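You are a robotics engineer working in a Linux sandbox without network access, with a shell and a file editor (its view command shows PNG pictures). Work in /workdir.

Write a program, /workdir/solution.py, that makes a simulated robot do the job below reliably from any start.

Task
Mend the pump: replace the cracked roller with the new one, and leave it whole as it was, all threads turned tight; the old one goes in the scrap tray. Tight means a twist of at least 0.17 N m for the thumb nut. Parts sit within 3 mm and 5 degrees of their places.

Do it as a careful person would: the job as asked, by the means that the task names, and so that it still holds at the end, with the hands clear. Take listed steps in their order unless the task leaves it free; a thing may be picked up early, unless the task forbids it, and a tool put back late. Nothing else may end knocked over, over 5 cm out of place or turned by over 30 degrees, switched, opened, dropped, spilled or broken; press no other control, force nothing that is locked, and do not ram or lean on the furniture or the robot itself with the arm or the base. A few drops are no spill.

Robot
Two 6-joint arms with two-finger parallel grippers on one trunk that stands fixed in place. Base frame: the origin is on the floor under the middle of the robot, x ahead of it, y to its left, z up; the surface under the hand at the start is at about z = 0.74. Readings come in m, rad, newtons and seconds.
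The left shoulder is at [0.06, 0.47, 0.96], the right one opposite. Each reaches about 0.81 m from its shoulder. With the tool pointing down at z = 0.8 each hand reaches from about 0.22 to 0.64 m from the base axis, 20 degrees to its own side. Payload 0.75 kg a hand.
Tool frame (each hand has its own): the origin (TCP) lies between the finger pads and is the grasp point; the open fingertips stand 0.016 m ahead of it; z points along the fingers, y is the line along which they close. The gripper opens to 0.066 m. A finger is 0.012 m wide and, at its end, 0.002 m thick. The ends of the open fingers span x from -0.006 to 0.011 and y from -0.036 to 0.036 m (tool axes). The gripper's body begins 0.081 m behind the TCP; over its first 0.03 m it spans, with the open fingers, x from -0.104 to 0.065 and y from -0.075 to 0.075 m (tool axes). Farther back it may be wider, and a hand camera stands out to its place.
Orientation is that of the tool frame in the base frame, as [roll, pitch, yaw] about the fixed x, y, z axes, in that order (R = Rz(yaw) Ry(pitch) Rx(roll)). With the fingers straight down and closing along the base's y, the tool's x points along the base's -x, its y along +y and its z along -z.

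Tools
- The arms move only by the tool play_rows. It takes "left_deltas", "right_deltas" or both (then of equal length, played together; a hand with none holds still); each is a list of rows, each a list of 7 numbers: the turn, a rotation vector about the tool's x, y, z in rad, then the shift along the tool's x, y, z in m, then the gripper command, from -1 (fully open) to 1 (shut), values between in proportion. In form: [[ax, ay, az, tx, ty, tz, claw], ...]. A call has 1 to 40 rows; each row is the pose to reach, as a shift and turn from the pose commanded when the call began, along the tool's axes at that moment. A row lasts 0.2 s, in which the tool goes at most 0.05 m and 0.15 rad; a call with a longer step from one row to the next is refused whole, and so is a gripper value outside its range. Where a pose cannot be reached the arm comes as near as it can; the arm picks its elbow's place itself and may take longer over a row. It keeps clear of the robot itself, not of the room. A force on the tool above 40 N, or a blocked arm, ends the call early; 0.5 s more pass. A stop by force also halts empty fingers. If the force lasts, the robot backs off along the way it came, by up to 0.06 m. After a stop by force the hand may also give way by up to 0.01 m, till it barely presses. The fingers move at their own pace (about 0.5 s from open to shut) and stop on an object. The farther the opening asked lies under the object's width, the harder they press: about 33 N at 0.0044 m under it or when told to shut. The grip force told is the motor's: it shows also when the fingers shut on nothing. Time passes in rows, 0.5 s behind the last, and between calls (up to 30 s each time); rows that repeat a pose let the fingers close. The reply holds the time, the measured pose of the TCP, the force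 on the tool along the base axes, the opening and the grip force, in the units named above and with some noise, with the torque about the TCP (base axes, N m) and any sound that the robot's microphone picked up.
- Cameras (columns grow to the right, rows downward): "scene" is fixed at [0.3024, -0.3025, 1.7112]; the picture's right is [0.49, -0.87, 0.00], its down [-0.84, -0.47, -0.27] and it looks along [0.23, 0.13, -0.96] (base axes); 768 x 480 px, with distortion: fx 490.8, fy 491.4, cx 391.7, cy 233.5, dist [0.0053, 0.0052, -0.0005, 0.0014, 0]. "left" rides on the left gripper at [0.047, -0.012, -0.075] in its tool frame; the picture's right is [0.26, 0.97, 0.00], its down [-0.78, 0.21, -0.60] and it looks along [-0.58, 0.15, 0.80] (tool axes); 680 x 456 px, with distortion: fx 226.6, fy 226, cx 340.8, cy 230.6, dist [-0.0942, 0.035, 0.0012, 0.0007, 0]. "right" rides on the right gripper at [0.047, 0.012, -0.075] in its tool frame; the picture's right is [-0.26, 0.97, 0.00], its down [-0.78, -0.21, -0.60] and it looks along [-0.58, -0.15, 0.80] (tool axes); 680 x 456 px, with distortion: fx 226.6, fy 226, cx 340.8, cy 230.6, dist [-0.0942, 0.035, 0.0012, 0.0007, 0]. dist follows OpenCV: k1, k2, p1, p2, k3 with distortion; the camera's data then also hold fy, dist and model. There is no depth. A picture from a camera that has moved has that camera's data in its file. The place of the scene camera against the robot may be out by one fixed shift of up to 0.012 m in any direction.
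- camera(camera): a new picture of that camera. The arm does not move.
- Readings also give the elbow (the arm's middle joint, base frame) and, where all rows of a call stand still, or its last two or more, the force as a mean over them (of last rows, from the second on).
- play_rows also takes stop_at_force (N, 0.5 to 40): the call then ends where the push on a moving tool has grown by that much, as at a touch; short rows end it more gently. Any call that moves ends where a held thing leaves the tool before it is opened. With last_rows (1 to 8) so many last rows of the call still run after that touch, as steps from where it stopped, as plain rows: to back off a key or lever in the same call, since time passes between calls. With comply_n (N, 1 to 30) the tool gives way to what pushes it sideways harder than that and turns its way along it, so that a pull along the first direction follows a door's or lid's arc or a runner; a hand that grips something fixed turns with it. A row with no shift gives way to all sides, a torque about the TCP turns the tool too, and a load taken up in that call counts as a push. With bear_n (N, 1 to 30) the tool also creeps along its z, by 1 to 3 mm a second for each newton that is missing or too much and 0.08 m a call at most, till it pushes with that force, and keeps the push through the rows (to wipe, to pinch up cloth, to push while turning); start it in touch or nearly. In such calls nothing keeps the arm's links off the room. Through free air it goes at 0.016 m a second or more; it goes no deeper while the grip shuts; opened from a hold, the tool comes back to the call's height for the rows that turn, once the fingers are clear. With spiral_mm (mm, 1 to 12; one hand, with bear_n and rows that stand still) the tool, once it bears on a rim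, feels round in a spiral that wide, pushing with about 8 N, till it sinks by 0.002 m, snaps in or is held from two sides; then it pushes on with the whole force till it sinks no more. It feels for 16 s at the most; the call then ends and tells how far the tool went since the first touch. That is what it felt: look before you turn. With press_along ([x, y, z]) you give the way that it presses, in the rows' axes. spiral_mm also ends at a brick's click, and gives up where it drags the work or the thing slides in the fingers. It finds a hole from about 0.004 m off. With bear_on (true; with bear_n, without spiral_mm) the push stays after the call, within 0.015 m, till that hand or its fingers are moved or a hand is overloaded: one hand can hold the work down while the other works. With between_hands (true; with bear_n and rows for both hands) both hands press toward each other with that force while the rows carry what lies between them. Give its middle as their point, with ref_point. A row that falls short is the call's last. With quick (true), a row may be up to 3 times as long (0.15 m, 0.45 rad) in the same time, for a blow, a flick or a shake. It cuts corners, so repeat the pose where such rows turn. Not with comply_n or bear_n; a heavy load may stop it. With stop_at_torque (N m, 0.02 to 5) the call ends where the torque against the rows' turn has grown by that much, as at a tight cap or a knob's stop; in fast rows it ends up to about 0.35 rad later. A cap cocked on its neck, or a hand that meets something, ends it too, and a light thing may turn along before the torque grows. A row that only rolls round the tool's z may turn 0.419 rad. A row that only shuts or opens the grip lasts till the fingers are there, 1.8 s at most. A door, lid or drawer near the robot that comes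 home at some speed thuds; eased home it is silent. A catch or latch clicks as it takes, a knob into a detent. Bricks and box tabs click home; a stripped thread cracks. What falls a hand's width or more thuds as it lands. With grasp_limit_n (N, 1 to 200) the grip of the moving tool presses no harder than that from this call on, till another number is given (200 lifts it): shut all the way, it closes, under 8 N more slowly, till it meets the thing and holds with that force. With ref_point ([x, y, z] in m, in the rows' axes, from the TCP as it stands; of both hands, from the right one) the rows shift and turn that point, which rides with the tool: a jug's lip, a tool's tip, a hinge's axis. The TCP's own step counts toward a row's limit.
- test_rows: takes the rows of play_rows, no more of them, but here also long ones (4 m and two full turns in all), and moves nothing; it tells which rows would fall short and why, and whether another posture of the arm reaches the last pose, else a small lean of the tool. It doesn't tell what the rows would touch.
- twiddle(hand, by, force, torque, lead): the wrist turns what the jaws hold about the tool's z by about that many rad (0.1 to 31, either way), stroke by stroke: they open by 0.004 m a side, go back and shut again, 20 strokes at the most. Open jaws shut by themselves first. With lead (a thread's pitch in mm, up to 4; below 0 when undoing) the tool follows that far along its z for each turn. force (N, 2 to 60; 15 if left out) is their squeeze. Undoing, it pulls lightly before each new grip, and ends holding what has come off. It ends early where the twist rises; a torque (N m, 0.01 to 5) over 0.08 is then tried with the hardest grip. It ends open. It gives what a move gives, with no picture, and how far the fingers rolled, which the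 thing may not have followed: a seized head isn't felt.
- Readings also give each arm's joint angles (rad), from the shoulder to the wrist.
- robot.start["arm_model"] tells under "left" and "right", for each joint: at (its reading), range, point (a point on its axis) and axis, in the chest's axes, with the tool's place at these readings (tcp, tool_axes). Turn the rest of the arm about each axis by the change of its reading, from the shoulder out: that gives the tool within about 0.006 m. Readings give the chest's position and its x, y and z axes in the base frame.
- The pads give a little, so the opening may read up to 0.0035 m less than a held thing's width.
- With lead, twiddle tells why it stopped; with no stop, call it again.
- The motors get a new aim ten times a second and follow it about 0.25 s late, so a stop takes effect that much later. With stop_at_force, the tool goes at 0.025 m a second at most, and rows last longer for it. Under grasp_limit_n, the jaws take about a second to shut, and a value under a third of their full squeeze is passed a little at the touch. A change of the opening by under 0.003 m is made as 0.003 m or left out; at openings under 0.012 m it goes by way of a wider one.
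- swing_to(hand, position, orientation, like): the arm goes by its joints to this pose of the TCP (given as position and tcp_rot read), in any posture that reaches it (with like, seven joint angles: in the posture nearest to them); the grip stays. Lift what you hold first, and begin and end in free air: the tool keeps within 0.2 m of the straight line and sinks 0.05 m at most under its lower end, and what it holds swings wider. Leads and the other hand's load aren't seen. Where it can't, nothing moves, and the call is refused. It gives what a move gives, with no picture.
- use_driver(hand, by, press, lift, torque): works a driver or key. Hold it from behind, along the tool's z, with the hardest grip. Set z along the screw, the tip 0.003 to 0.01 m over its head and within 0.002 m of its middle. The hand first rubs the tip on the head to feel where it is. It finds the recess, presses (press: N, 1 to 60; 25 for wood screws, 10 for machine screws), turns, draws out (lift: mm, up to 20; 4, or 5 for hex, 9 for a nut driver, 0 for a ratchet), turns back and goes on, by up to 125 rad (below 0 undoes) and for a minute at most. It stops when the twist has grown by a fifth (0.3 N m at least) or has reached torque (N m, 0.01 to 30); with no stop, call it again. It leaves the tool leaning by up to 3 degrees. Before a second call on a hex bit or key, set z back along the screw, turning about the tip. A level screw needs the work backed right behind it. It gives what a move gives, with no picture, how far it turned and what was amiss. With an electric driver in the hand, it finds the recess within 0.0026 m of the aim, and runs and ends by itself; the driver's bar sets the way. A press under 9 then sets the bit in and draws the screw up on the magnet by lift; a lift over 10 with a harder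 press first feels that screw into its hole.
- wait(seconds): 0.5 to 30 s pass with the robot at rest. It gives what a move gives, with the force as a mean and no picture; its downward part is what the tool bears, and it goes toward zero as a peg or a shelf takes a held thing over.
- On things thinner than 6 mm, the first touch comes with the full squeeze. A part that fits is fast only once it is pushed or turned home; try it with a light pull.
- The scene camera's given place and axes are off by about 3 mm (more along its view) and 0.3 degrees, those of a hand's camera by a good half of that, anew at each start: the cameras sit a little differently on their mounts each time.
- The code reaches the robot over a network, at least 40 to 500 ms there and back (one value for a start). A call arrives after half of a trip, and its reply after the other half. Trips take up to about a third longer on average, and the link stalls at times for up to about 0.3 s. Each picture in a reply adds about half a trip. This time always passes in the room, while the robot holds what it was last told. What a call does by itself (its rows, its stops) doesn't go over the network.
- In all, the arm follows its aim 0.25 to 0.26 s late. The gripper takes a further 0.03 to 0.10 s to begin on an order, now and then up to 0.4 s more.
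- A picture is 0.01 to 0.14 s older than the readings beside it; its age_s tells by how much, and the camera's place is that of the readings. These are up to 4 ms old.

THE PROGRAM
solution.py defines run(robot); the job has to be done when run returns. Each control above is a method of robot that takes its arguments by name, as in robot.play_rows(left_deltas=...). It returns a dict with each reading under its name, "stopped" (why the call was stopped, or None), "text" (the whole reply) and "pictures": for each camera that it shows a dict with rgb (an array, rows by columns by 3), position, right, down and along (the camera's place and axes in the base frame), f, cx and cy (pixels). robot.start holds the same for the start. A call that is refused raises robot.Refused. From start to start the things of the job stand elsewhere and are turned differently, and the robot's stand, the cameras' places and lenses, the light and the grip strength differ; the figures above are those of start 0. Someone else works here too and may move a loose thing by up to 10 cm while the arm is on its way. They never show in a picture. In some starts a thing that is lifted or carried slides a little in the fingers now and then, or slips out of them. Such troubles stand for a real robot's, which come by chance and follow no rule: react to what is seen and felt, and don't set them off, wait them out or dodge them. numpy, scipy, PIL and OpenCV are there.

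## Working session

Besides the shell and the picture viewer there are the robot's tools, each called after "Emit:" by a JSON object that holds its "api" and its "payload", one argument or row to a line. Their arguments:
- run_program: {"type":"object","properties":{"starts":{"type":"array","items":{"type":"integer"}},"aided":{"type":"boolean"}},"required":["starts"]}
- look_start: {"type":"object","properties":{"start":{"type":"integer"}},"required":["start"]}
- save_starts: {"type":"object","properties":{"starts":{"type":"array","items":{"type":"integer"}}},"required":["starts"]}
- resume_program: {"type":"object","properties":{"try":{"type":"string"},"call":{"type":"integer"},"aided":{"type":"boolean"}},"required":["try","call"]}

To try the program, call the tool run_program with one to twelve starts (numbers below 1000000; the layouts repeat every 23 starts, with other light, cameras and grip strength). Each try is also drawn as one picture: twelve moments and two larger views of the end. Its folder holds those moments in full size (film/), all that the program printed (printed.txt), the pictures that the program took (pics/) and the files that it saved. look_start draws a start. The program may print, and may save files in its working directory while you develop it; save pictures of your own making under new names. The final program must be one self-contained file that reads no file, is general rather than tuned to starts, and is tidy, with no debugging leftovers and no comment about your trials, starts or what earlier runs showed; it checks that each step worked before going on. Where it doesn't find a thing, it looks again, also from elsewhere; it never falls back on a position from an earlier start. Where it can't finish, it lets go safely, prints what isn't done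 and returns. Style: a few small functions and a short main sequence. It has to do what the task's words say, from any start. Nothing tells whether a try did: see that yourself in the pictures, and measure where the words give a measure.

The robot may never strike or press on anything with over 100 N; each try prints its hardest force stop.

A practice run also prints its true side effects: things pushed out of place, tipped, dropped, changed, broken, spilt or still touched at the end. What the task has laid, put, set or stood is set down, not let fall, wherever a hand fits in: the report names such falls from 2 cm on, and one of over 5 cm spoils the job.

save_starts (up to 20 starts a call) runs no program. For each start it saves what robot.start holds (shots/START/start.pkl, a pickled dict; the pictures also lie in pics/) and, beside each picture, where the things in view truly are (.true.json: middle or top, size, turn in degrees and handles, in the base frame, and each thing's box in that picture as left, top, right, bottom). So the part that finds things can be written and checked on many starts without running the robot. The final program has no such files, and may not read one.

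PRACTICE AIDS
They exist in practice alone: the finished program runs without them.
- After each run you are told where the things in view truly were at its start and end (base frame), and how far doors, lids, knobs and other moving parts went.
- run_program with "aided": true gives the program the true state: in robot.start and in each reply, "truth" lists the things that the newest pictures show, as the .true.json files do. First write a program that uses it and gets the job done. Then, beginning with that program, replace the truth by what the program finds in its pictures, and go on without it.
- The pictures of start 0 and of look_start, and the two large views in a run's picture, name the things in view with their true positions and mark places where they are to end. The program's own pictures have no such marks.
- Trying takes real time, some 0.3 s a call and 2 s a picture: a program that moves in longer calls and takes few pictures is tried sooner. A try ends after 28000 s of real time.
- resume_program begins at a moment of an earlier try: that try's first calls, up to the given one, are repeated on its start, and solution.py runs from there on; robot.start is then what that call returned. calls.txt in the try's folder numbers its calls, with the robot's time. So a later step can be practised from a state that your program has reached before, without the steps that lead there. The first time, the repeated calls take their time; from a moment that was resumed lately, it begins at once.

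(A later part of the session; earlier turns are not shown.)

```bash
cd /workdir && ls && wc -l src/* && cat src/a_geom.py src/b_shapes.py
```

```text
b.sh
ba.py
crop.py
e1.py
e10.py
e11.py
e12.py
e13.py
e14.py
e15.py
e16.py
e17.py
e18.py
e19.py
e2.py
e20.py
e21.py
e22.py
e23.py
e3.py
e4.py
e5.py
e6.py
e7.py
e8.py
e9.py
final.sh
final_v043.py
fing.py
fing2.py
keep
kin0.py
lib.py
m.sh
mock.py
mont.py
pics
pm.py
runs
shots
solution.py
src
src_v037
src_v039
src_v041
src_v042
start0
sub.py
t1.py
t10.py
t11.py
t12.py
t13.py
t14.py
t15.py
t16.py
t17.py
t18.py
t19.py
t2.py
t20.py
t21.py
t22.py
t23.py
t24.py
t25.py
t26.py
t27.py
t28.py
t29.py
t3.py
t30.py
t31.py
t32.py
t33.py
t34.py
t35.py
t36.py
t37.py
t38.py
t39.py
t4.py
t40.py
t5.py
t6.py
t7.py
t8.py
t9.py
tr.sh
v
v.sh
vis0.py
   97 src/a_geom.py
   70 src/b_shapes.py
  216 src/c_vision.py
  230 src/d_hand.py
   70 src/dbg.py
  612 src/e_job.py
   15 src/z_run.py
 1310 total
"""Mend the dosing pump: thumb nuts, cover and bridge off, the cracked roller into the scrap tray, the new one in,
and all back on, with the nuts tight.

Things are found by their colours and measured by fitting their outlines to the pictures. Each look at the pump also
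corrects the readings of the arm that looks. `Job.steps` lists the work.
"""

from contextlib import suppress
from itertools import chain, product

import cv2
import numpy as np
from numpy.linalg import inv, norm
from scipy.spatial import ConvexHull
from scipy.spatial.transform import Rotation

TABLE, TRAVEL = 0.74, 0.93  # heights of the table, and of the fingertips on longer ways
OPEN, EMPTY, HARD = 0.066, 0.006, 200  # widest opening, opening that holds nothing, and no limit on the grip
UP = np.array([0.0, 0.0, 1.0])


class Trouble(Exception):
    """A step did not work."""


# ---------------------------------------------------------------- geometry

def rot(vector):
    return Rotation.from_rotvec(vector).as_matrix()


def rotvec(pose):
    return Rotation.from_matrix(pose[:3, :3]).as_rotvec()


def frame(axes=np.eye(3), place=(0, 0, 0)):
    pose = np.eye(4)
    pose[:3, :3], pose[:3, 3] = axes, place
    return pose


def shift(x=0.0, y=0.0, z=0.0):
    return frame(place=(x, y, z))


def turn(x=0.0, y=0.0, z=0.0):
    return frame(rot([x, y, z]))


def apply(pose, points):
    return np.asarray(points) @ pose[:3, :3].T + pose[:3, 3]


def gap(a, b):
    """Shift and turn that lead from pose b to pose a."""
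    return np.r_[a[:3, 3] - b[:3, 3], rotvec(a[:3, :3] @ b[:3, :3].T)]


def moved(pose, step):
    return frame(rot(step[3:]) @ pose[:3, :3], pose[:3, 3] + step[:3])


def unit(vectors):
    return vectors / (norm(vectors, axis=-1, keepdims=True) + 1e-12)


def bearing(vector):
    return np.arctan2(vector[1], vector[0])


def wrap(angle, period=2 * np.pi):
    return (angle + period / 2) % period - period / 2


def tilt(pose):
    return np.arccos(min(1.0, abs(pose[2, 2])))


def upright(pose):
    return pose[2, 2] > 0.7


def apart(a, b):
    """Level distance between two poses."""
    return norm(a[:2, 3] - b[:2, 3])


def downward(yaw):
    return turn(z=yaw) @ turn(y=np.pi)


def carry(pose):
    """Turns a small shift and turn of a frame, on its own axes, into the same motion told at the origin."""
    axes = pose[:3, :3]
    return np.block([[axes, np.cross(pose[:3, 3], axes.T).T], [np.zeros((3, 3)), axes]])


# ---------------------------------------------------------------- shapes
# A shape is a list of convex solids (points, layer, edge). A solid hides the outlines of those of its own and lower
# layers. Its own outline is not used, or darker or lighter than what lies round it, or either.

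UNUSED, DARK, LIGHT, EITHER = 0, 1, -1, 2


def disc(radius, z, x=0.0, y=0.0):
    """Points of a level circle; all shapes are given in mm."""
    a = np.linspace(0, 2 * np.pi, 48, endpoint=False)
    return np.c_[x + radius * np.cos(a), y + radius * np.sin(a), np.full(48, z)] / 1000


def ends(radius, low, high, layer, edge, x=0.0):
    """The two ends of a cylinder or a hole, each of which shows from its own side only."""
    return [(disc(radius, low, x)[::-1], layer, edge), (disc(radius, high, x), layer, edge)]


def cylinder(radius, low, high, x=0.0, y=0.0):
    return np.r_[disc(radius, low, x, y), disc(radius, high, x, y)]


def slab(half_x, half_y, low, high, radius):
    return np.vstack([cylinder(radius, low, high, x * (half_x - radius), y * (half_y - radius))
                      for x in (-1, 1) for y in (-1, 1)])


def box(half_x, half_y, low, high, radius):
    a, b = np.mgrid[0:np.pi / 2:4j, 0:np.pi / 2:4j].reshape(2, -1)
    corner = np.array([half_x, half_y, (high - low) / 2]) + radius * (
        np.c_[np.cos(a) * np.cos(b), np.sin(a) * np.cos(b), np.sin(b)] - 1)
    signs = np.mgrid[-1:2:2, -1:2:2, -1:2:2].reshape(3, -1).T
    return ((corner * signs[:, None]).reshape(-1, 3) + [0, 0, (low + high) / 2]) / 1000


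def placed(shape, pose, layer=0, used=True):
    return [(apply(pose, points), own + layer, edge if used else UNUSED) for points, own, edge in shape]


def finger_shape(opening):
    tip = [[8.4, 0, 15.2], [-1.3, 0, 15.2], [8.4, 2.4, 15.2], [-1.3, 2.4, 15.2],
           [19.9, 5.3, -40], [-20.9, 5.3, -40], [19.9, 24, -40], [-20.9, 24, -40]]
    root = [[x, y, z] for x, z in ((20, -35), (-20, -35), (31, -47), (28, -62), (-29, -62)) for y in (4, 27)]
    return [((np.array(points) / 1000 + [0, opening / 2, -0.013]) * [1, side, 1], layer, edge)
            for side in (-1, 1) for points, layer, edge in ((tip, 50, DARK), (root, 51, UNUSED))]


def gripper_points(opening):
    """Points along the fingers' edges and over the underside of the gripper's body."""
    edges = [np.vstack(np.linspace(points[:4], points[4:], 15)) for points, _, _ in finger_shape(opening)[::2]]
    return np.vstack(edges + [disc(radius, -94, -20) for radius in range(25, 90, 10)])


STUD_X, PIN_X = 61.1, 17.2
HOUSING = [(box(77.9, 59.85, 3.1, 63.3, 5.1), 0, DARK), (cylinder(43, 63.3, 75), 1, EITHER), (disc(37, 75), 2, DARK)]
COVER = [(box(15, 6, 36, 52, 1), 0, UNUSED), (cylinder(43, 0, 36), 1, DARK), (box(58, 9, 32, 36, 0.1), 0, EITHER)]
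BRIDGE = [(box(27.05, 8.05, 0.2, 11.3, 1), 0, EITHER)]
for way in (-1, 1):
    HOUSING += [(cylinder(8, 63.3, 106.5, way * STUD_X), 3, EITHER),  # post
                (cylinder(3, 106.5, 123, way * STUD_X), 4, UNUSED),  # stud
                (cylinder(11, 66, 94, way * PIN_X), 3, UNUSED)]  # roller
    HOUSING += [(cylinder(6, way * 43, way * 72, x, 69.2)[:, [0, 2, 1]], 1, UNUSED) for x in (-16, 16)]  # tube ends
    COVER += [(cylinder(11, 32, 36, way * STUD_X), 1, EITHER), (disc(3.6, 34, way * STUD_X), 2, EITHER)]
    BRIDGE += ends(3.9, 0.2, 11.3, 2, EITHER, way * PIN_X)
NUT = [(np.r_[cylinder(12.9, 5.3, 16.6), cylinder(11.7, 4.7, 17.6)], 1, DARK), (cylinder(7, 0, 4.7), 1, DARK),
       (disc(4, 0)[::-1], 2, DARK), (disc(3.3, 17.7), 2, DARK)]
ROLLER = [(cylinder(11, 0, 28), 0, EITHER), *ends(11, 0, 28, 1, EITHER), *ends(3.9, 0, 28, 2, DARK)]
TRAY = [(slab(64, 49, 1.5, 24, 8), 0, DARK)]
BOARD = [(slab(50, 50, 0, 8, 10), 0, DARK)]
```

```bash
cd /workdir && cat src/c_vision.py
```

```text
# ---------------------------------------------------------------- vision

WIDE = (14, 10, 6, 4, 3, 2, 2)  # how far edges are sought, in pixels, round by round
CELL = 0.002
BENCH = np.mgrid[0.17:0.78:CELL, -0.6:0.6:CELL, TABLE:TABLE:1j][..., 0].transpose(1, 2, 0)


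def flat(points):
    return points[..., :2] / np.maximum(points[..., 2:], 1e-3)


class View:
    """A picture with its lens, and its camera's pose in the base frame, which may be `askew` by so many rad."""

    def __init__(self, picture, askew=0.005):
        self.image = cv2.GaussianBlur(picture["rgb"].astype(np.float32), (0, 0), 0.6)
        self.f, self.askew = picture["f"], askew
        self.raw = {k: v for k, v in picture.items()}  # DBG
        self.lens = np.array([[self.f, 0, picture["cx"]], [0, picture.get("fy", self.f), picture["cy"]], [0, 0, 1]])
        self.dist = np.array(picture.get("dist", np.zeros(5)), float)
        axes = np.c_[picture["right"], picture["down"], picture["along"]]
        self.pose = frame(Rotation.from_matrix(axes).as_matrix(), picture["position"])

    def pixels(self, rays):
        x, y = rays[..., 0], rays[..., 1]
        k1, k2, p1, p2, k3 = self.dist
        r = np.minimum(x * x + y * y, 5)
        gain = 1 + r * (k1 + r * (k2 + r * k3))
        bent = [x * gain + 2 * p1 * x * y + p2 * (r + 2 * x * x), y * gain + 2 * p2 * x * y + p1 * (r + 2 * y * y)]
        return np.stack(bent, -1) * self.lens.diagonal()[:2] + self.lens[:2, 2]

    def project(self, points):
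        return self.pixels(flat(apply(inv(self.pose), points)))

    def shows(self, pixels):
        return ((pixels > 3) & (pixels < np.array(self.image.shape[1::-1]) - 4)).all(-1)

    def colours(self, pixels):
        pixels = np.clip(pixels, -9, 9999).astype(np.float32)
        return cv2.remap(self.image, pixels[..., 0], pixels[..., 1], cv2.INTER_CUBIC, borderMode=cv2.BORDER_REPLICATE)

    def averted(self, points):
        """Whether these points (camera frame) form a disc that does not show its face."""
        if len(points) != 48:
            return False
        across = points[24] - points[0]
        return np.cross(across, unit(points[36] - points[12])) @ points[0] * self.f > -3.5 * points[0] @ points[0]

    def outline(self, shape):
        """Visible points on a shape's outlines (camera frame), their normals in the picture and their edge kinds."""
        shape = [solid for solid in placed(shape, inv(self.pose)) if not self.averted(solid[0])]
        hulls = []
        for points, _, _ in shape:
            hull = points[cv2.convexHull(flat(points).astype(np.float32), returnPoints=False)[:, 0]]
            sides = np.roll(flat(hull), -1, 0) - flat(hull)
            hulls.append((hull, norm(sides, axis=1), unit(sides[:, ::-1] * [1, -1])))
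        found = [np.zeros((0, 6))]
        for (hull, lengths, normals), (_, layer, edge) in zip(hulls, shape):
            if edge == UNUSED or hull[:, 2].min() < 0.01:
                continue
            way_round = np.r_[0, np.cumsum(lengths)]
            at = np.linspace(0, way_round[-1], int(np.clip(way_round[-1] * self.f / 3, 10, 500)), endpoint=False)
            corners = np.c_[flat(hull), 1 / hull[:, 2]]
            x, y, near = (np.interp(at, way_round, np.r_[c, c[0]]) for c in corners.T)
            rays = np.c_[x, y]
            seen = self.shows(self.pixels(rays))
            for (other, _, outward), (_, other_layer, _) in zip(hulls, shape):
                if other is not hull and other_layer >= layer:
                    seen &= (rays @ outward.T - (flat(other) * outward).sum(1)).max(1) > 2.5 / self.f
            side = np.searchsorted(way_round, at, "right") - 1
            found.append(np.c_[rays / near[:, None], 1 / near, normals[side], np.full(len(at), edge)][seen])
        found = np.vstack(found)
        return found[:, :3], found[:, 3:5], found[:, 5]

    def edges(self, rays, normals, kinds, reach):
        """The best edge within `reach` pixels along each normal, and how clear it is (0 to 1)."""
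        steps = np.arange(-reach - 1, reach + 1.1, 0.5)
        lines = rays[:, None] + steps[:, None] * normals[:, None] / self.f
        beside = normals[:, None, ::-1] * [1, -1] / self.f
        colours = sum(self.colours(self.pixels(lines + k * beside)) for k in (-1, 0, 1)) / 3
        change = colours[:, 2:] - colours[:, :-2]
        slope = norm(change, axis=2) * ((kinds[:, None] == EITHER) | (change.sum(2) * kinds[:, None] > 0))
        before, peak, after, steps = slope[:, :-2], slope[:, 1:-1], slope[:, 2:], steps[2:-2]
        merit = peak * (peak > before) * (peak >= after) * np.exp(-0.7 * (steps / reach) ** 2)
        best = np.arange(len(rays)), merit.argmax(1)
        fine = (after - before)[best] / np.maximum((2 * peak - before - after)[best], 1e-6)
        offsets = steps[best[1]] + np.clip(fine, -1, 1) / 4
        return rays + normals * offsets[:, None] / self.f, np.clip((peak[best] - 3) / 10, 0, 1) * (merit[best] > 0)

    def fit(self, shape, pose, others, slack, reaches=WIDE[2:]):
        """Move a shape from its likely pose onto the picture's edges; slack: how far it may go on its own six axes.

        Gives the pose, the share of the outline that lies on edges, and the fit's information matrix."""
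        likely, prior = pose, np.diag(1 / np.square(slack))
        for reach in reaches:
            points, normals, kinds = self.outline(placed(shape, pose) + others)
            if len(points) < 12:
                return pose, 0.0, prior
            targets, clear = self.edges(flat(points), normals, kinds, reach)
            own = apply(inv(pose) @ self.pose, points)
            for _ in range(4):
                to_camera = inv(self.pose) @ pose
                points = apply(to_camera, own)
                miss = ((targets - flat(points)) * normals).sum(1) * self.f
                pull = np.c_[normals, -(normals * flat(points)).sum(1)] / points[:, 2:] * self.f @ to_camera[:3, :3]
                jacobian = np.c_[pull, np.cross(own, pull)]
                weighted = jacobian.T * clear / (1 + (4 * miss / reach) ** 2) ** 2
                information = weighted @ jacobian + prior
                step = np.linalg.solve(information, weighted @ miss - prior @ gap(inv(likely) @ pose, np.eye(4)))
                pose = pose @ moved(np.eye(4), step)
        return pose, float(np.mean((abs(miss) < 1) * (clear > 0.2))), information

    def contrast(self, shape, poses, others):
        """How well the outline of a shape lies along edges of the picture, for many poses close to the first."""
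        points, normals, kinds = self.outline(placed(shape, poses[0]) + others)
        if len(points) < 12:
            return np.zeros(len(poses))
        some = slice(None, None, len(points) // 200 + 1)
        moves = inv(self.pose) @ np.array(poses) @ inv(poses[0]) @ self.pose
        rays = flat(points[some] @ moves[:, :3, :3].transpose(0, 2, 1) + moves[:, None, :3, 3])
        out = normals[some] * 2 / self.f
        across, along = (self.colours(self.pixels(rays + d)) - self.colours(self.pixels(rays - d))
                         for d in (out, out[:, ::-1] * [1, -1]))
        right_way = (kinds[some] == EITHER) | (across.sum(2) * kinds[some] > 0)
        return (np.sqrt(norm(across, axis=2)) * right_way - np.sqrt(norm(along, axis=2))).mean(1)

    def search(self, shape, pose, others, reach, step, turns=(0,)):
        """The best of the poses on a level grid round the given one."""
        grid = np.arange(-round(reach / step), round(reach / step) + 1) * step
        shifts = np.array([shift()] + [shift(x, y) for x in grid for y in grid])
        poses = [shifts @ pose @ turn(z=angle) for angle in turns]
        scores = np.concatenate([self.contrast(shape, group, others) for group in poses])
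        return np.concatenate(poses)[scores.argmax()]

    def tones(self, points):
        """Redness, blueness and brightness (logarithmic) at a grid of points; NaN outside the picture."""
        rays = flat(apply(inv(self.pose), points))
        pixels = self.pixels(np.clip(rays, -3, 3))
        tones = np.log(np.maximum(self.colours(pixels), 0) + 10) @ [[1, 0, 1 / 3], [-1, -1, 1 / 3], [0, 1, 1 / 3]]
        return np.where(self.shows(pixels)[..., None], tones, np.nan)

    def likeness(self, thing, points):
        """How much the colours at a grid of points are like the thing's (0 to 1)."""
        table = self.tones(BENCH)
        tones = self.tones(points) - np.median(table[table[..., 2] >= np.nanquantile(table[..., 2], 0.6)], axis=0)
        return np.nan_to_num(np.exp(-np.square((cv2.GaussianBlur(tones, (3, 3), 0) - thing.tone) / thing.spread).sum(2) / 2))

    def patches(self, thing):
        """Places, the best first, where a patch of the thing's colour and size shows on the table."""
        alike, size = self.likeness(thing, BENCH + UP * thing.height / 2), thing.radius / CELL
        inner, outer = (cv2.GaussianBlur(alike, (0, 0), k * size) for k in (0.5, 2))
        _, blobs, measures, _ = cv2.connectedComponentsWithStats((inner > 0.12).astype(np.uint8))
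        merit = (inner - 1.1 * outer) * (measures[blobs, cv2.CC_STAT_AREA] < 18 * size ** 2) * (BENCH[..., 0] < 0.72)
        places = []
        while len(places) < 4 and merit.max() > 0.02:
            places.append(BENCH.reshape(-1, 3)[merit.argmax()])
            merit[norm(BENCH - places[-1], axis=2) < 2 * thing.radius] = 0
        return places

    def match(self, thing, place, others):
        """The way of lying near a place that suits the picture best, and how well it does."""
        fits = []
        for rest in thing.rests:
            step = 0.001 + 0.04 * thing.radius
            turns = np.arange(0, np.pi, 2 * step / thing.radius)
            pose = self.search(placed(thing.shape, rest), shift(*place), others, 10 * step, step, turns) @ rest
            pose, quality, _ = self.fit(thing.shape, pose, others, np.r_[[0.005] * 3, self.askew + 0.2 * abs(pose[2, :3])])
            seen, whole = (len(self.outline(placed(thing.shape, pose) + hiding)[0]) for hiding in (others, []))
            share = seen / max(whole, 1) * self.shows(self.project(apply(pose, thing.points))).mean()
            fits.append((pose, quality * min(share / 0.5, 1)))
        return max(fits, key=lambda fit: fit[1])

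    def perches(self, thing, pump):
        """Guesses at where a thing may rest on the pump: on its housing, among its rollers or on its cover."""
        turns = np.arange(0, np.pi, 0.005 / thing.radius)
        return [self.search(placed(thing.shape, rest), pump @ shift(z=height), [], 0.075, 0.0025, turns) @ rest
                for height in (0.0633, 0.085, 0.111) for rest in thing.rests]


def fit_all(thing, pose, looks):
    """Fit a thing to several views, each given with what hides things in it. Gives the pose and how well it suits."""
    slack, body = np.array([0.001] * 3 + [0.025] * 3), thing.shape[0][0]
    for k, scale in enumerate((6, 3, 1), 1):
        fits = [view.fit(thing.shape, pose, others, scale * slack, WIDE[k:]) for view, others in looks]
        weights = [(quality ** 4 + 1e-6) * inv(inv(information) + np.diag(slack ** 2)) for _, quality, information in fits]
        pull = sum(weight @ gap(inv(pose) @ fit[0], shift()) for weight, fit in zip(weights, fits))
        pose = pose @ moved(shift(), np.linalg.solve(sum(weights), pull))
    alike = max(view.likeness(thing, apply(pose, [0.7 * body + 0.3 * body.mean(0)])).mean() for view, _ in looks)
    return pose, np.mean(sorted(fit[1] for fit in fits)[-2:]) * (alike > 0.3)


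class Thing:
    """A shape that stands on its origin. Its tone is told against the table's; it can rest on so many sides."""

    def __init__(self, name, shape, tone, sides=1):
        self.name, self.shape, self.tone, self.pose = name, shape, np.array(tone), None
        self.opaque = [] if shape is COVER else shape
        self.points = np.vstack([solid[0] for solid in shape])
        self.radius, self.height = norm(self.points[:, :2], axis=1).max(), shape[0][0][:, 2].max()
        self.spread = np.r_[[0.012 + 0.25 * norm(tone[:2]) + 0.03 * abs(tone[2])] * 2, 0.3 + 0.15 * abs(tone[2])]
        tipped = [turn(x=k * np.pi / 2) @ shift(z=-self.height / 2) for k in range(1, sides)]
        self.rests = [shift()] + [shift(z=-self.foot(pose)) @ pose for pose in tipped]

    def foot(self, pose):
        return apply(pose, self.points)[:, 2].min()

    def rest(self, pose):
        """The way of resting that is nearest to a pose."""
        return max(self.rests, key=lambda rest: rest[2, :3] @ pose[2, :3])

    def resting(self, pose):
        """The pose into which the thing settles when it is let go."""
        base = pose @ inv(self.rest(pose))
        return shift(*base[:2, 3], self.foot(pose)) @ turn(z=bearing(base[:, 0])) @ self.rest(pose)
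```

```bash
cd /workdir && cat src/d_hand.py src/dbg.py src/z_run.py
```

```text
# ---------------------------------------------------------------- the arms

class Hand:
    """One arm. Its pose is that of the fingertips, with the errors of the readings learnt from views of the pump."""

    JOINTS = [0, 1, 3, 4, 5, 6]
    TIPS = shift(z=0.013)  # from the TCP
    WRIST, REACH = 0.213, 0.65  # the fingertips' distance from the wrist, and from the shoulder without much lean

    def __init__(self, robot, side):
        self.robot, self.side, self.sign = robot, side, 1 if side == "left" else -1
        model, chest = robot.start["arm_model"][side], np.array(robot.start["chest position"])
        self.zero, self.limits, points, axes = (np.array(model[key])[self.JOINTS] for key in ("at", "range", "point", "axis"))
        self.points, self.axes = points + chest, unit(axes)
        self.tool = frame(Rotation.from_matrix(np.transpose(model["tool_axes"])).as_matrix(), model["tcp"] + chest) @ self.TIPS
        self.errors = np.zeros(18)  # of the base, the joints and the tool
        self.doubt = np.diag(np.square([.012, .012, .002, .003, .003, .015] + [.01, .005, .007, .03, .03, .03]
                                       + [.001] * 3 + [.004] * 3))
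        self.lag = np.array([[-.002, -.045, -.010, -.0015, -.0025, -.003], [.003, -.006, -.004, .0025, .004, .004]])
        self.read(robot.start)
        self.aim, self.width = self.chain(self.q)[0], OPEN
        self.mount = inv(self.aim) @ View(robot.start["pictures"][side]).pose
        self.calibrated, self.stance = False, None

    def chain(self, q):
        """Pose and Jacobian at these joint angles, as the robot reckons them."""
        pose, axes, points = np.eye(4), [], []
        for axis, point, spin in zip(self.axes, self.points, rot(self.axes * (q - self.zero)[:, None])):
            axes.append(pose[:3, :3] @ axis)
            points.append(apply(pose, point))
            pose = pose @ frame(spin, point - spin @ point)
        pose = pose @ self.tool
        return pose, np.c_[np.cross(axes, pose[:3, 3] - np.array(points)), axes].T

    def true_chain(self, q):
        pose, jacobian = self.chain(q + self.errors[6:12])
        return moved(np.eye(4), self.errors[:6]) @ pose @ moved(np.eye(4), self.errors[12:]), jacobian

    def solve(self, chain, pose, q, joints=1, axes=1):
        for _ in range(40):
            reached, jacobian = chain(q)
            jacobian = (jacobian.T * axes).T * joints
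            step = np.linalg.solve(jacobian.T @ jacobian + 1e-6 * np.eye(6), jacobian.T @ gap(pose, reached))
            q = np.clip(q + step / max(1, abs(step).max() / 0.3), self.limits[:, 0] + 0.02, self.limits[:, 1] - 0.02)
            if abs(step).max() < 1e-5:
                break
        return q

    def angles(self, pose):
        heading = self.heading(pose)
        roll = wrap(heading - bearing(pose[:, 1]) + np.pi / 2)
        return self.solve(self.true_chain, pose, np.array([-self.sign * heading, 0.4, 1.4, 0, 1.2, -self.sign * roll]))

    def reaches(self, pose):
        q = self.angles(pose)
        return norm(gap(self.true_chain(q)[0], pose)) < 0.001 and min(abs(q[:, None] - self.limits).min(), q[4]) > 0.15

    def offset(self, q, way, yaw=0.0):
        """Joint angles a little way from q. Waist and elbow stay put, as they are too coarse for fine work."""
        pose = moved(self.true_chain(q)[0], np.r_[way, 0, 0, yaw])
        return self.solve(self.true_chain, pose, q, [0, 1, 0, 1, 1, 1], [1, 1, 1, 0, 0, 1])

    @property
    def pose(self):
        return self.true_chain(self.q)[0]

    @property
    def shoulder(self):
        return moved(np.eye(4), self.errors[:6]) @ shift(*self.points[1])

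    def heading(self, pose):
        return bearing((pose - self.shoulder)[:, 3])

    def leaned(self, pose):
        """The pose, leaned as far as the arm needs to reach it with a bent elbow."""
        for _ in range(100):
            back = self.shoulder[:3, 3] - apply(pose, -UP * self.WRIST)
            if norm(back) < 0.565 + 0.045 * min(tilt(pose), 0.5):
                break
            pose = moved(pose, np.r_[0, 0, 0, 0.01 * unit(np.cross(back, pose[:3, 2]))])
        return pose

    def learn(self, pose, spread):
        """Kalman step on the reading errors, from a pose that the camera measured. False if it is past belief."""
        reckoned, jacobian = self.true_chain(self.q)
        effect = np.c_[carry(frame(place=-reckoned[:3, 3])), jacobian, carry(frame(reckoned[:3, :3]))]
        creep = np.r_[pose[1, 3], -pose[0, 3], 0, 0, 0, 1, np.zeros(12)] * 0.005  # the pump may have turned a little
        self.doubt += np.outer(creep, creep) + np.diag(np.square([6e-4, 6e-4, 2e-4, 0, 0, 0] + [5e-4] * 3 + [2e-3] * 3 + [0] * 6))
        miss, weight = gap(pose, reckoned), inv(effect @ self.doubt @ effect.T + spread)
        print('chi', int(miss @ weight @ miss))  # DBG
        if miss @ weight @ miss > 80:
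            return False
        gain = self.doubt @ effect.T @ weight
        self.errors += gain @ miss
        self.doubt -= gain @ effect @ self.doubt
        return True

    def read(self, reply):
        get = lambda name: np.array(reply[f"{self.side}_{name}"])
        told = frame(Rotation.from_euler("xyz", get("tcp_rot")).as_matrix(), get("position")) @ self.TIPS
        q = get("joint angles")[self.JOINTS]
        pose, jacobian = self.chain(q)
        weighted = jacobian.T * [100, 100, 100, 1, 1, 1]
        self.q = q + np.linalg.solve(weighted @ jacobian + np.eye(6), weighted @ gap(told, pose))
        self.opening, self.twist = float(get("opening")), get("moment") @ (UP - told[:3, 2]) / 2
        self.reply, self.force, self.moment = reply, get("ft_force"), get("moment")  # DBG

    def look(self):
        view = View(self.robot.camera(camera=self.side)["pictures"][self.side], 0.005 if self.calibrated else 0.05)
        view.pose = self.pose @ self.mount
        return view

    def levelled(self, pose):
        """Where a level thing is that seems tilted, as the hand is not turned as it reads."""
        tips = shift(*self.pose[:3, 3])
        return tips @ turn(*np.cross(pose[:3, 2], UP)) @ inv(tips) @ pose

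    def fingers(self):
        return placed(finger_shape(self.opening), self.pose, used=False)

    def see_fingers(self):
        """Find out where the camera sits against the fingertips."""
        view, shape = self.look(), finger_shape(self.opening)
        pose, quality, _ = view.fit(shape, view.search(shape, self.pose, [], 0.006, 0.001), [], [0.005] * 3 + [1e-4] * 3)
        print(self.side, 'fingers', mm(gap(inv(self.pose) @ pose, shift())), round(quality, 2)); show(view, placed(shape, pose), 'fingers')  # DBG
        if quality > 0.5:
            self.mount = inv(pose) @ view.pose

    def swing(self, pose):
        """Go to a pose that is told in full, so that the aim is known from here on."""
        tcp = pose @ inv(self.TIPS)
        angles, like = Rotation.from_matrix(tcp[:3, :3]).as_euler("xyz").tolist(), np.insert(self.angles(pose), 2, 0).tolist()
        self.read(self.robot.swing_to(hand=self.side, position=tcp[:3, 3].tolist(), orientation=angles, like=like))
        self.aim = pose

    def play(self, rows, **options):
        """Play rows of turn, shift and opening."""
        rows = np.array(rows, float)
        self.aim = self.aim @ inv(self.TIPS) @ frame(rot(rows[-1, :3]), rows[-1, 3:6]) @ self.TIPS
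        self.width, rows[:, 6] = rows[-1, 6], 1 - 2 * rows[:, 6] / OPEN
        reply = self.robot.play_rows(**{f"{self.side}_deltas": rows.tolist()}, **options)
        self.read(reply)
        if reply["stopped"] or "out of reach" in reply["text"]:
            self.aim = self.chain(self.q)[0]
            raise Trouble(reply["stopped"] or "the place is out of reach")

    def rows_needed(self, start, end, metres, radians):
        pace = np.array([self.chain(q)[1] @ (end - start) for q in np.linspace(start, end, 3)])
        return int(max(norm(pace[:, :3], axis=1).max() / metres, norm(pace[:, 3:], axis=1).max() / radians)) + 1

    def go(self, *stations, speed=0.12, free=True, haste=1, **options):
        """Go through joint angles. Each joint's aim leads by what its friction holds back, which is learnt in free air."""
        q, aims = self.q, [self.solve(self.chain, self.aim, self.q)]
        lead = aims[0] - q
        for station in stations:
            way, count = station - q, self.rows_needed(q, station, 0.2 * speed, 0.1 * haste)
            for _ in range(count):
                q = q + way / count
                lead += (np.where(way > 0, self.lag[1], self.lag[0]) - lead) * np.minimum(abs(way) / count / 0.002, 1)
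                aims += list(np.linspace(aims[-1], q + lead, self.rows_needed(aims[-1], q + lead, 0.045, 0.14 * haste) + 1)[1:])
        lead[1] = self.lag[:, 1].mean()  # else the shoulder creeps on
        aims = [self.chain(aim)[0] for aim in aims + [aims[-1], aims[-1], q + lead]]
        for first in range(0, len(aims), 40):
            steps = [self.TIPS @ inv(self.aim) @ aim @ inv(self.TIPS) for aim in aims[first:first + 40]]
            self.play([[*rotvec(step), *step[:3, 3], self.width] for step in steps], quick=haste > 1, **options)
        MOVES.append((self.side, q, way, lead, self.q, free, speed))  # DBG
        if free and abs(way[1]) > 0.002:
            self.lag[int(way[1] > 0), 1] += np.clip(0.6 * (q - self.q)[1], -0.008, 0.008)

    def slide(self, way, yaw=0.0, free=True):
        self.go(self.offset(self.q, way, yaw), speed=0.04, free=free)

    def settle(self, pose, tolerance, height_tolerance=0.0025):
        """Close in on a pose near by, urging the joints on where they stick, and growing less choosy."""
        miss, urge = gap(pose, self.pose), 0
        for allowed in tolerance + 0.0002 * np.arange(-3, 7).clip(0) ** 2:
            print('    miss', mm(miss))  # DBG
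            way = miss[:3] * [1, 1, abs(miss[2]) > height_tolerance]
            if norm(way) < allowed and abs(miss[5]) < 12 * allowed:
                return
            self.slide(way + urge * unit(way), miss[5])
            before, miss = miss, gap(pose, self.pose)
            urge = urge + 0.0006 if norm((miss - before)[:3]) < 0.0003 else 0
        raise Trouble("something is in the fingers' way")

    def above(self, pose):
        return self.angles(self.leaned(shift(z=TRAVEL - pose[2, 3]) @ pose))

    def hover(self, pose, height=0.025):
        """Travel to a place from which the shoulder can lower the tool to this pose."""
        q = self.angles(self.leaned(pose))
        self.go(self.above(self.pose), self.above(pose), self.offset(q, UP * (height + 0.02)), self.offset(q, UP * height))

    def rise(self):
        """Go up to the height of travel. There a swing sets the wrist right, should it have rolled over."""
        try:
            self.go(self.above(self.pose))
        except Trouble:
            if self.pose[2, 3] < TRAVEL - 0.01:
                raise
        self.swing(self.aim)

    def park(self):
        if self.pose[2, 3] < TRAVEL - 0.01:
            self.go(self.above(self.pose))
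        self.swing(shift(0.33, 0.48 * self.sign, 0.96) @ downward(0))

    def grip(self, width):
        self.play([[0] * 6 + [width]] * 2, grasp_limit_n=HARD)

    def take_stance(self):
        """Get ready to turn an upright thing. Gives how far the hand can turn either way.

        A hand that is nearly upright just rolls its wrist. One that leans has to swing round the thing, and leans more for that."""
        lean = tilt(self.pose)
        self.stance = None if lean < 0.12 else self.pose @ turn(y=-0.12)
        return 2.8 if self.stance is None else np.arccos(lean / (lean + 0.12))

    def wind(self, place, angle, width, force=HARD):
        """Set the fingers' opening, then turn about a place to this angle, clockwise from the stance."""
        if self.stance is None:
            by = angle + self.sign * self.solve(self.chain, self.aim, self.q)[5]
            self.play([[0, 0, step, 0, 0, 0, width] for step in np.linspace(0, by, int(abs(by) / 0.41) + 2)], grasp_limit_n=force)
        else:
            now, self.width = wrap(bearing(self.stance[:, 1]) - bearing(self.pose[:, 1])), width
            steps = np.linspace(now, angle, int(abs(angle - now) / 0.27) + 2)[1:]
            stations = [self.angles(frame(rot(-UP * step) @ self.stance[:3, :3], place)) for step in steps]
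            self.go(*stations, free=width > 0, haste=3, grasp_limit_n=force)


import pickle
np.set_printoptions(suppress=True,linewidth=200,precision=4)
_N=[0]
def mm(e): return str(np.round(np.array(e[:3])*1e3,1))+str(np.round(np.degrees(e[3:]),1))
def show(view,shape,tag,k=2):
    im=(255*(np.clip(cv2.resize(view.image[...,::-1],None,fx=k,fy=k,interpolation=cv2.INTER_CUBIC),0,255)/255.)**0.7).astype(np.uint8)
    if shape:
        for p in (view.pixels(flat(view.outline(shape)[0]))+.5)*k-.5: cv2.circle(im,tuple(np.rint(p).astype(int)),1,(0,255,0),-1)
    _N[0]+=1
    if tag: cv2.imwrite(f'd{_N[0]:03d}_{tag}.jpg',im)
    return im
def truth(robot,names=None):
    if 'truth' not in robot.start: return
    r=robot.camera(camera='scene')
    for o in r.get('truth',[]):
        if 'centre' in o and (names is None or any(n in o['name'] for n in names)): print('   T',o['name'],o['centre'],o['yaw'],o['tilt'],end=';')
    print()
def extra(r): return [l for l in r['text'].split('\n') if not l.startswith(('left_','right_','chest'))]
def state(h,tag=''): print(tag,'t',h.reply['clock'],'p',np.round(h.pose[:3,3]*1e3,1),'op',h.opening,'F',h.force,'M',h.moment,'gf',h.reply[h.side+'_finger_force'],[l for l in extra(h.reply)[1:] if 'joints allow' not in l])
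def heading(h,p): return bearing(np.array(p[:2])-h.points[1][:2])
def pump_truth(t):
    T={o['name']:o for o in t}; c=T['pump cover']['centre']
    return shift(c[0],c[1],0.74)@turn(z=np.radians(T['pump cover']['yaw']))
class Counting:
    def __init__(s,robot,n=0): TOFILE.append(1); s._r,s.n,s.start,s.Refused=robot,n,robot.start,robot.Refused
    def __getattr__(s,name):
        f=getattr(s._r,name)
        def call(**kw):
            if name=='play_rows' and DROP and DROP[0].load is DROP[1]:
                key=next(k for k in kw if 'deltas' in k); rows=np.array(kw[key])
                way=np.cumsum(norm(np.diff(np.r_[np.zeros((1,3)),rows[:,3:6]],axis=0),axis=1))
                if way[-1]>DROP[2]:
                    k=np.searchsorted(way,DROP[2]); rows=rows[:k+3]; rows[k:,6]=1-2*(DROP[0].hand.opening+.012)/OPEN
                    print('! DROP',DROP[1].name); DROP.clear()
                    f(**{key:rows.tolist()}); r=f(**{key:[[0]*6+[1]]*3}); s.n+=2; s.last=r
                    return {**r,'stopped':'injected drop'}
                DROP[2]-=way[-1]
            r=f(**kw); s.n+=1; s.last=r
            return r
        return call
LOG=[]
DROP=[]
RESUME=None
STOP=99
MOVES=[]
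import io
class _P(pickle.Pickler):
    def persistent_id(s,o):
        if isinstance(o,Counting): return 'robot'
        if isinstance(o,type) and o.__name__ in ('Job','Hand','Part','View','Thing'): return o.__name__
class _U(pickle.Unpickler):
    def persistent_load(s,i): return s.robot if i=='robot' else globals()[i]
def dump(o,path):
    with open(path,'wb') as f: _P(f).dump(o)
def load(path,robot=None):
    u=_U(open(path,'rb')); u.robot=robot; return u.load()
def checkpoint(job,name):
    dump((job,job.robot.n),f'ck_{name}.pkl')
    print('== CHECKPOINT',name,'call',job.robot.n,'t',job.hand.reply['clock'])
def restore(robot,path):
    r=Counting(robot); job,r.n=load(path,r); r.last=robot.start
    job.cover.shape=COVER
    return job

import builtins,os
def print(*a,**k):
    if not TOFILE: return builtins.print(*a,**k)
    with open('dbg.txt','a') as f: builtins.print(*a,file=f,**k)
    if a and str(a[0]).startswith(("Not done","The pump")): builtins.print(a[0][:60])
TOFILE=[]
def run(robot):
    robot = Counting(robot)  # DBG
    job = Job(robot)
    steps = list(job.steps())
    if RESUME: job = restore(robot._r, RESUME[0]); steps = list(job.steps())[RESUME[1]:]  # DBG
    while steps and job.attempt(*steps[0][1:]):
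        steps.pop(0)
        checkpoint(job, str(14 - len(steps)))  # DBG
        if 14 - len(steps) == STOP: break  # DBG
    with suppress(Trouble, robot.Refused):
        if steps:
            job.recover()
        job.hand.park()
    print("Not done: " + "; ".join(step[0] for step in steps) + "." if steps else "The pump is mended.")
    dump(LOG, 'log.pkl'); dump(MOVES, 'moves.pkl')  # DBG
```

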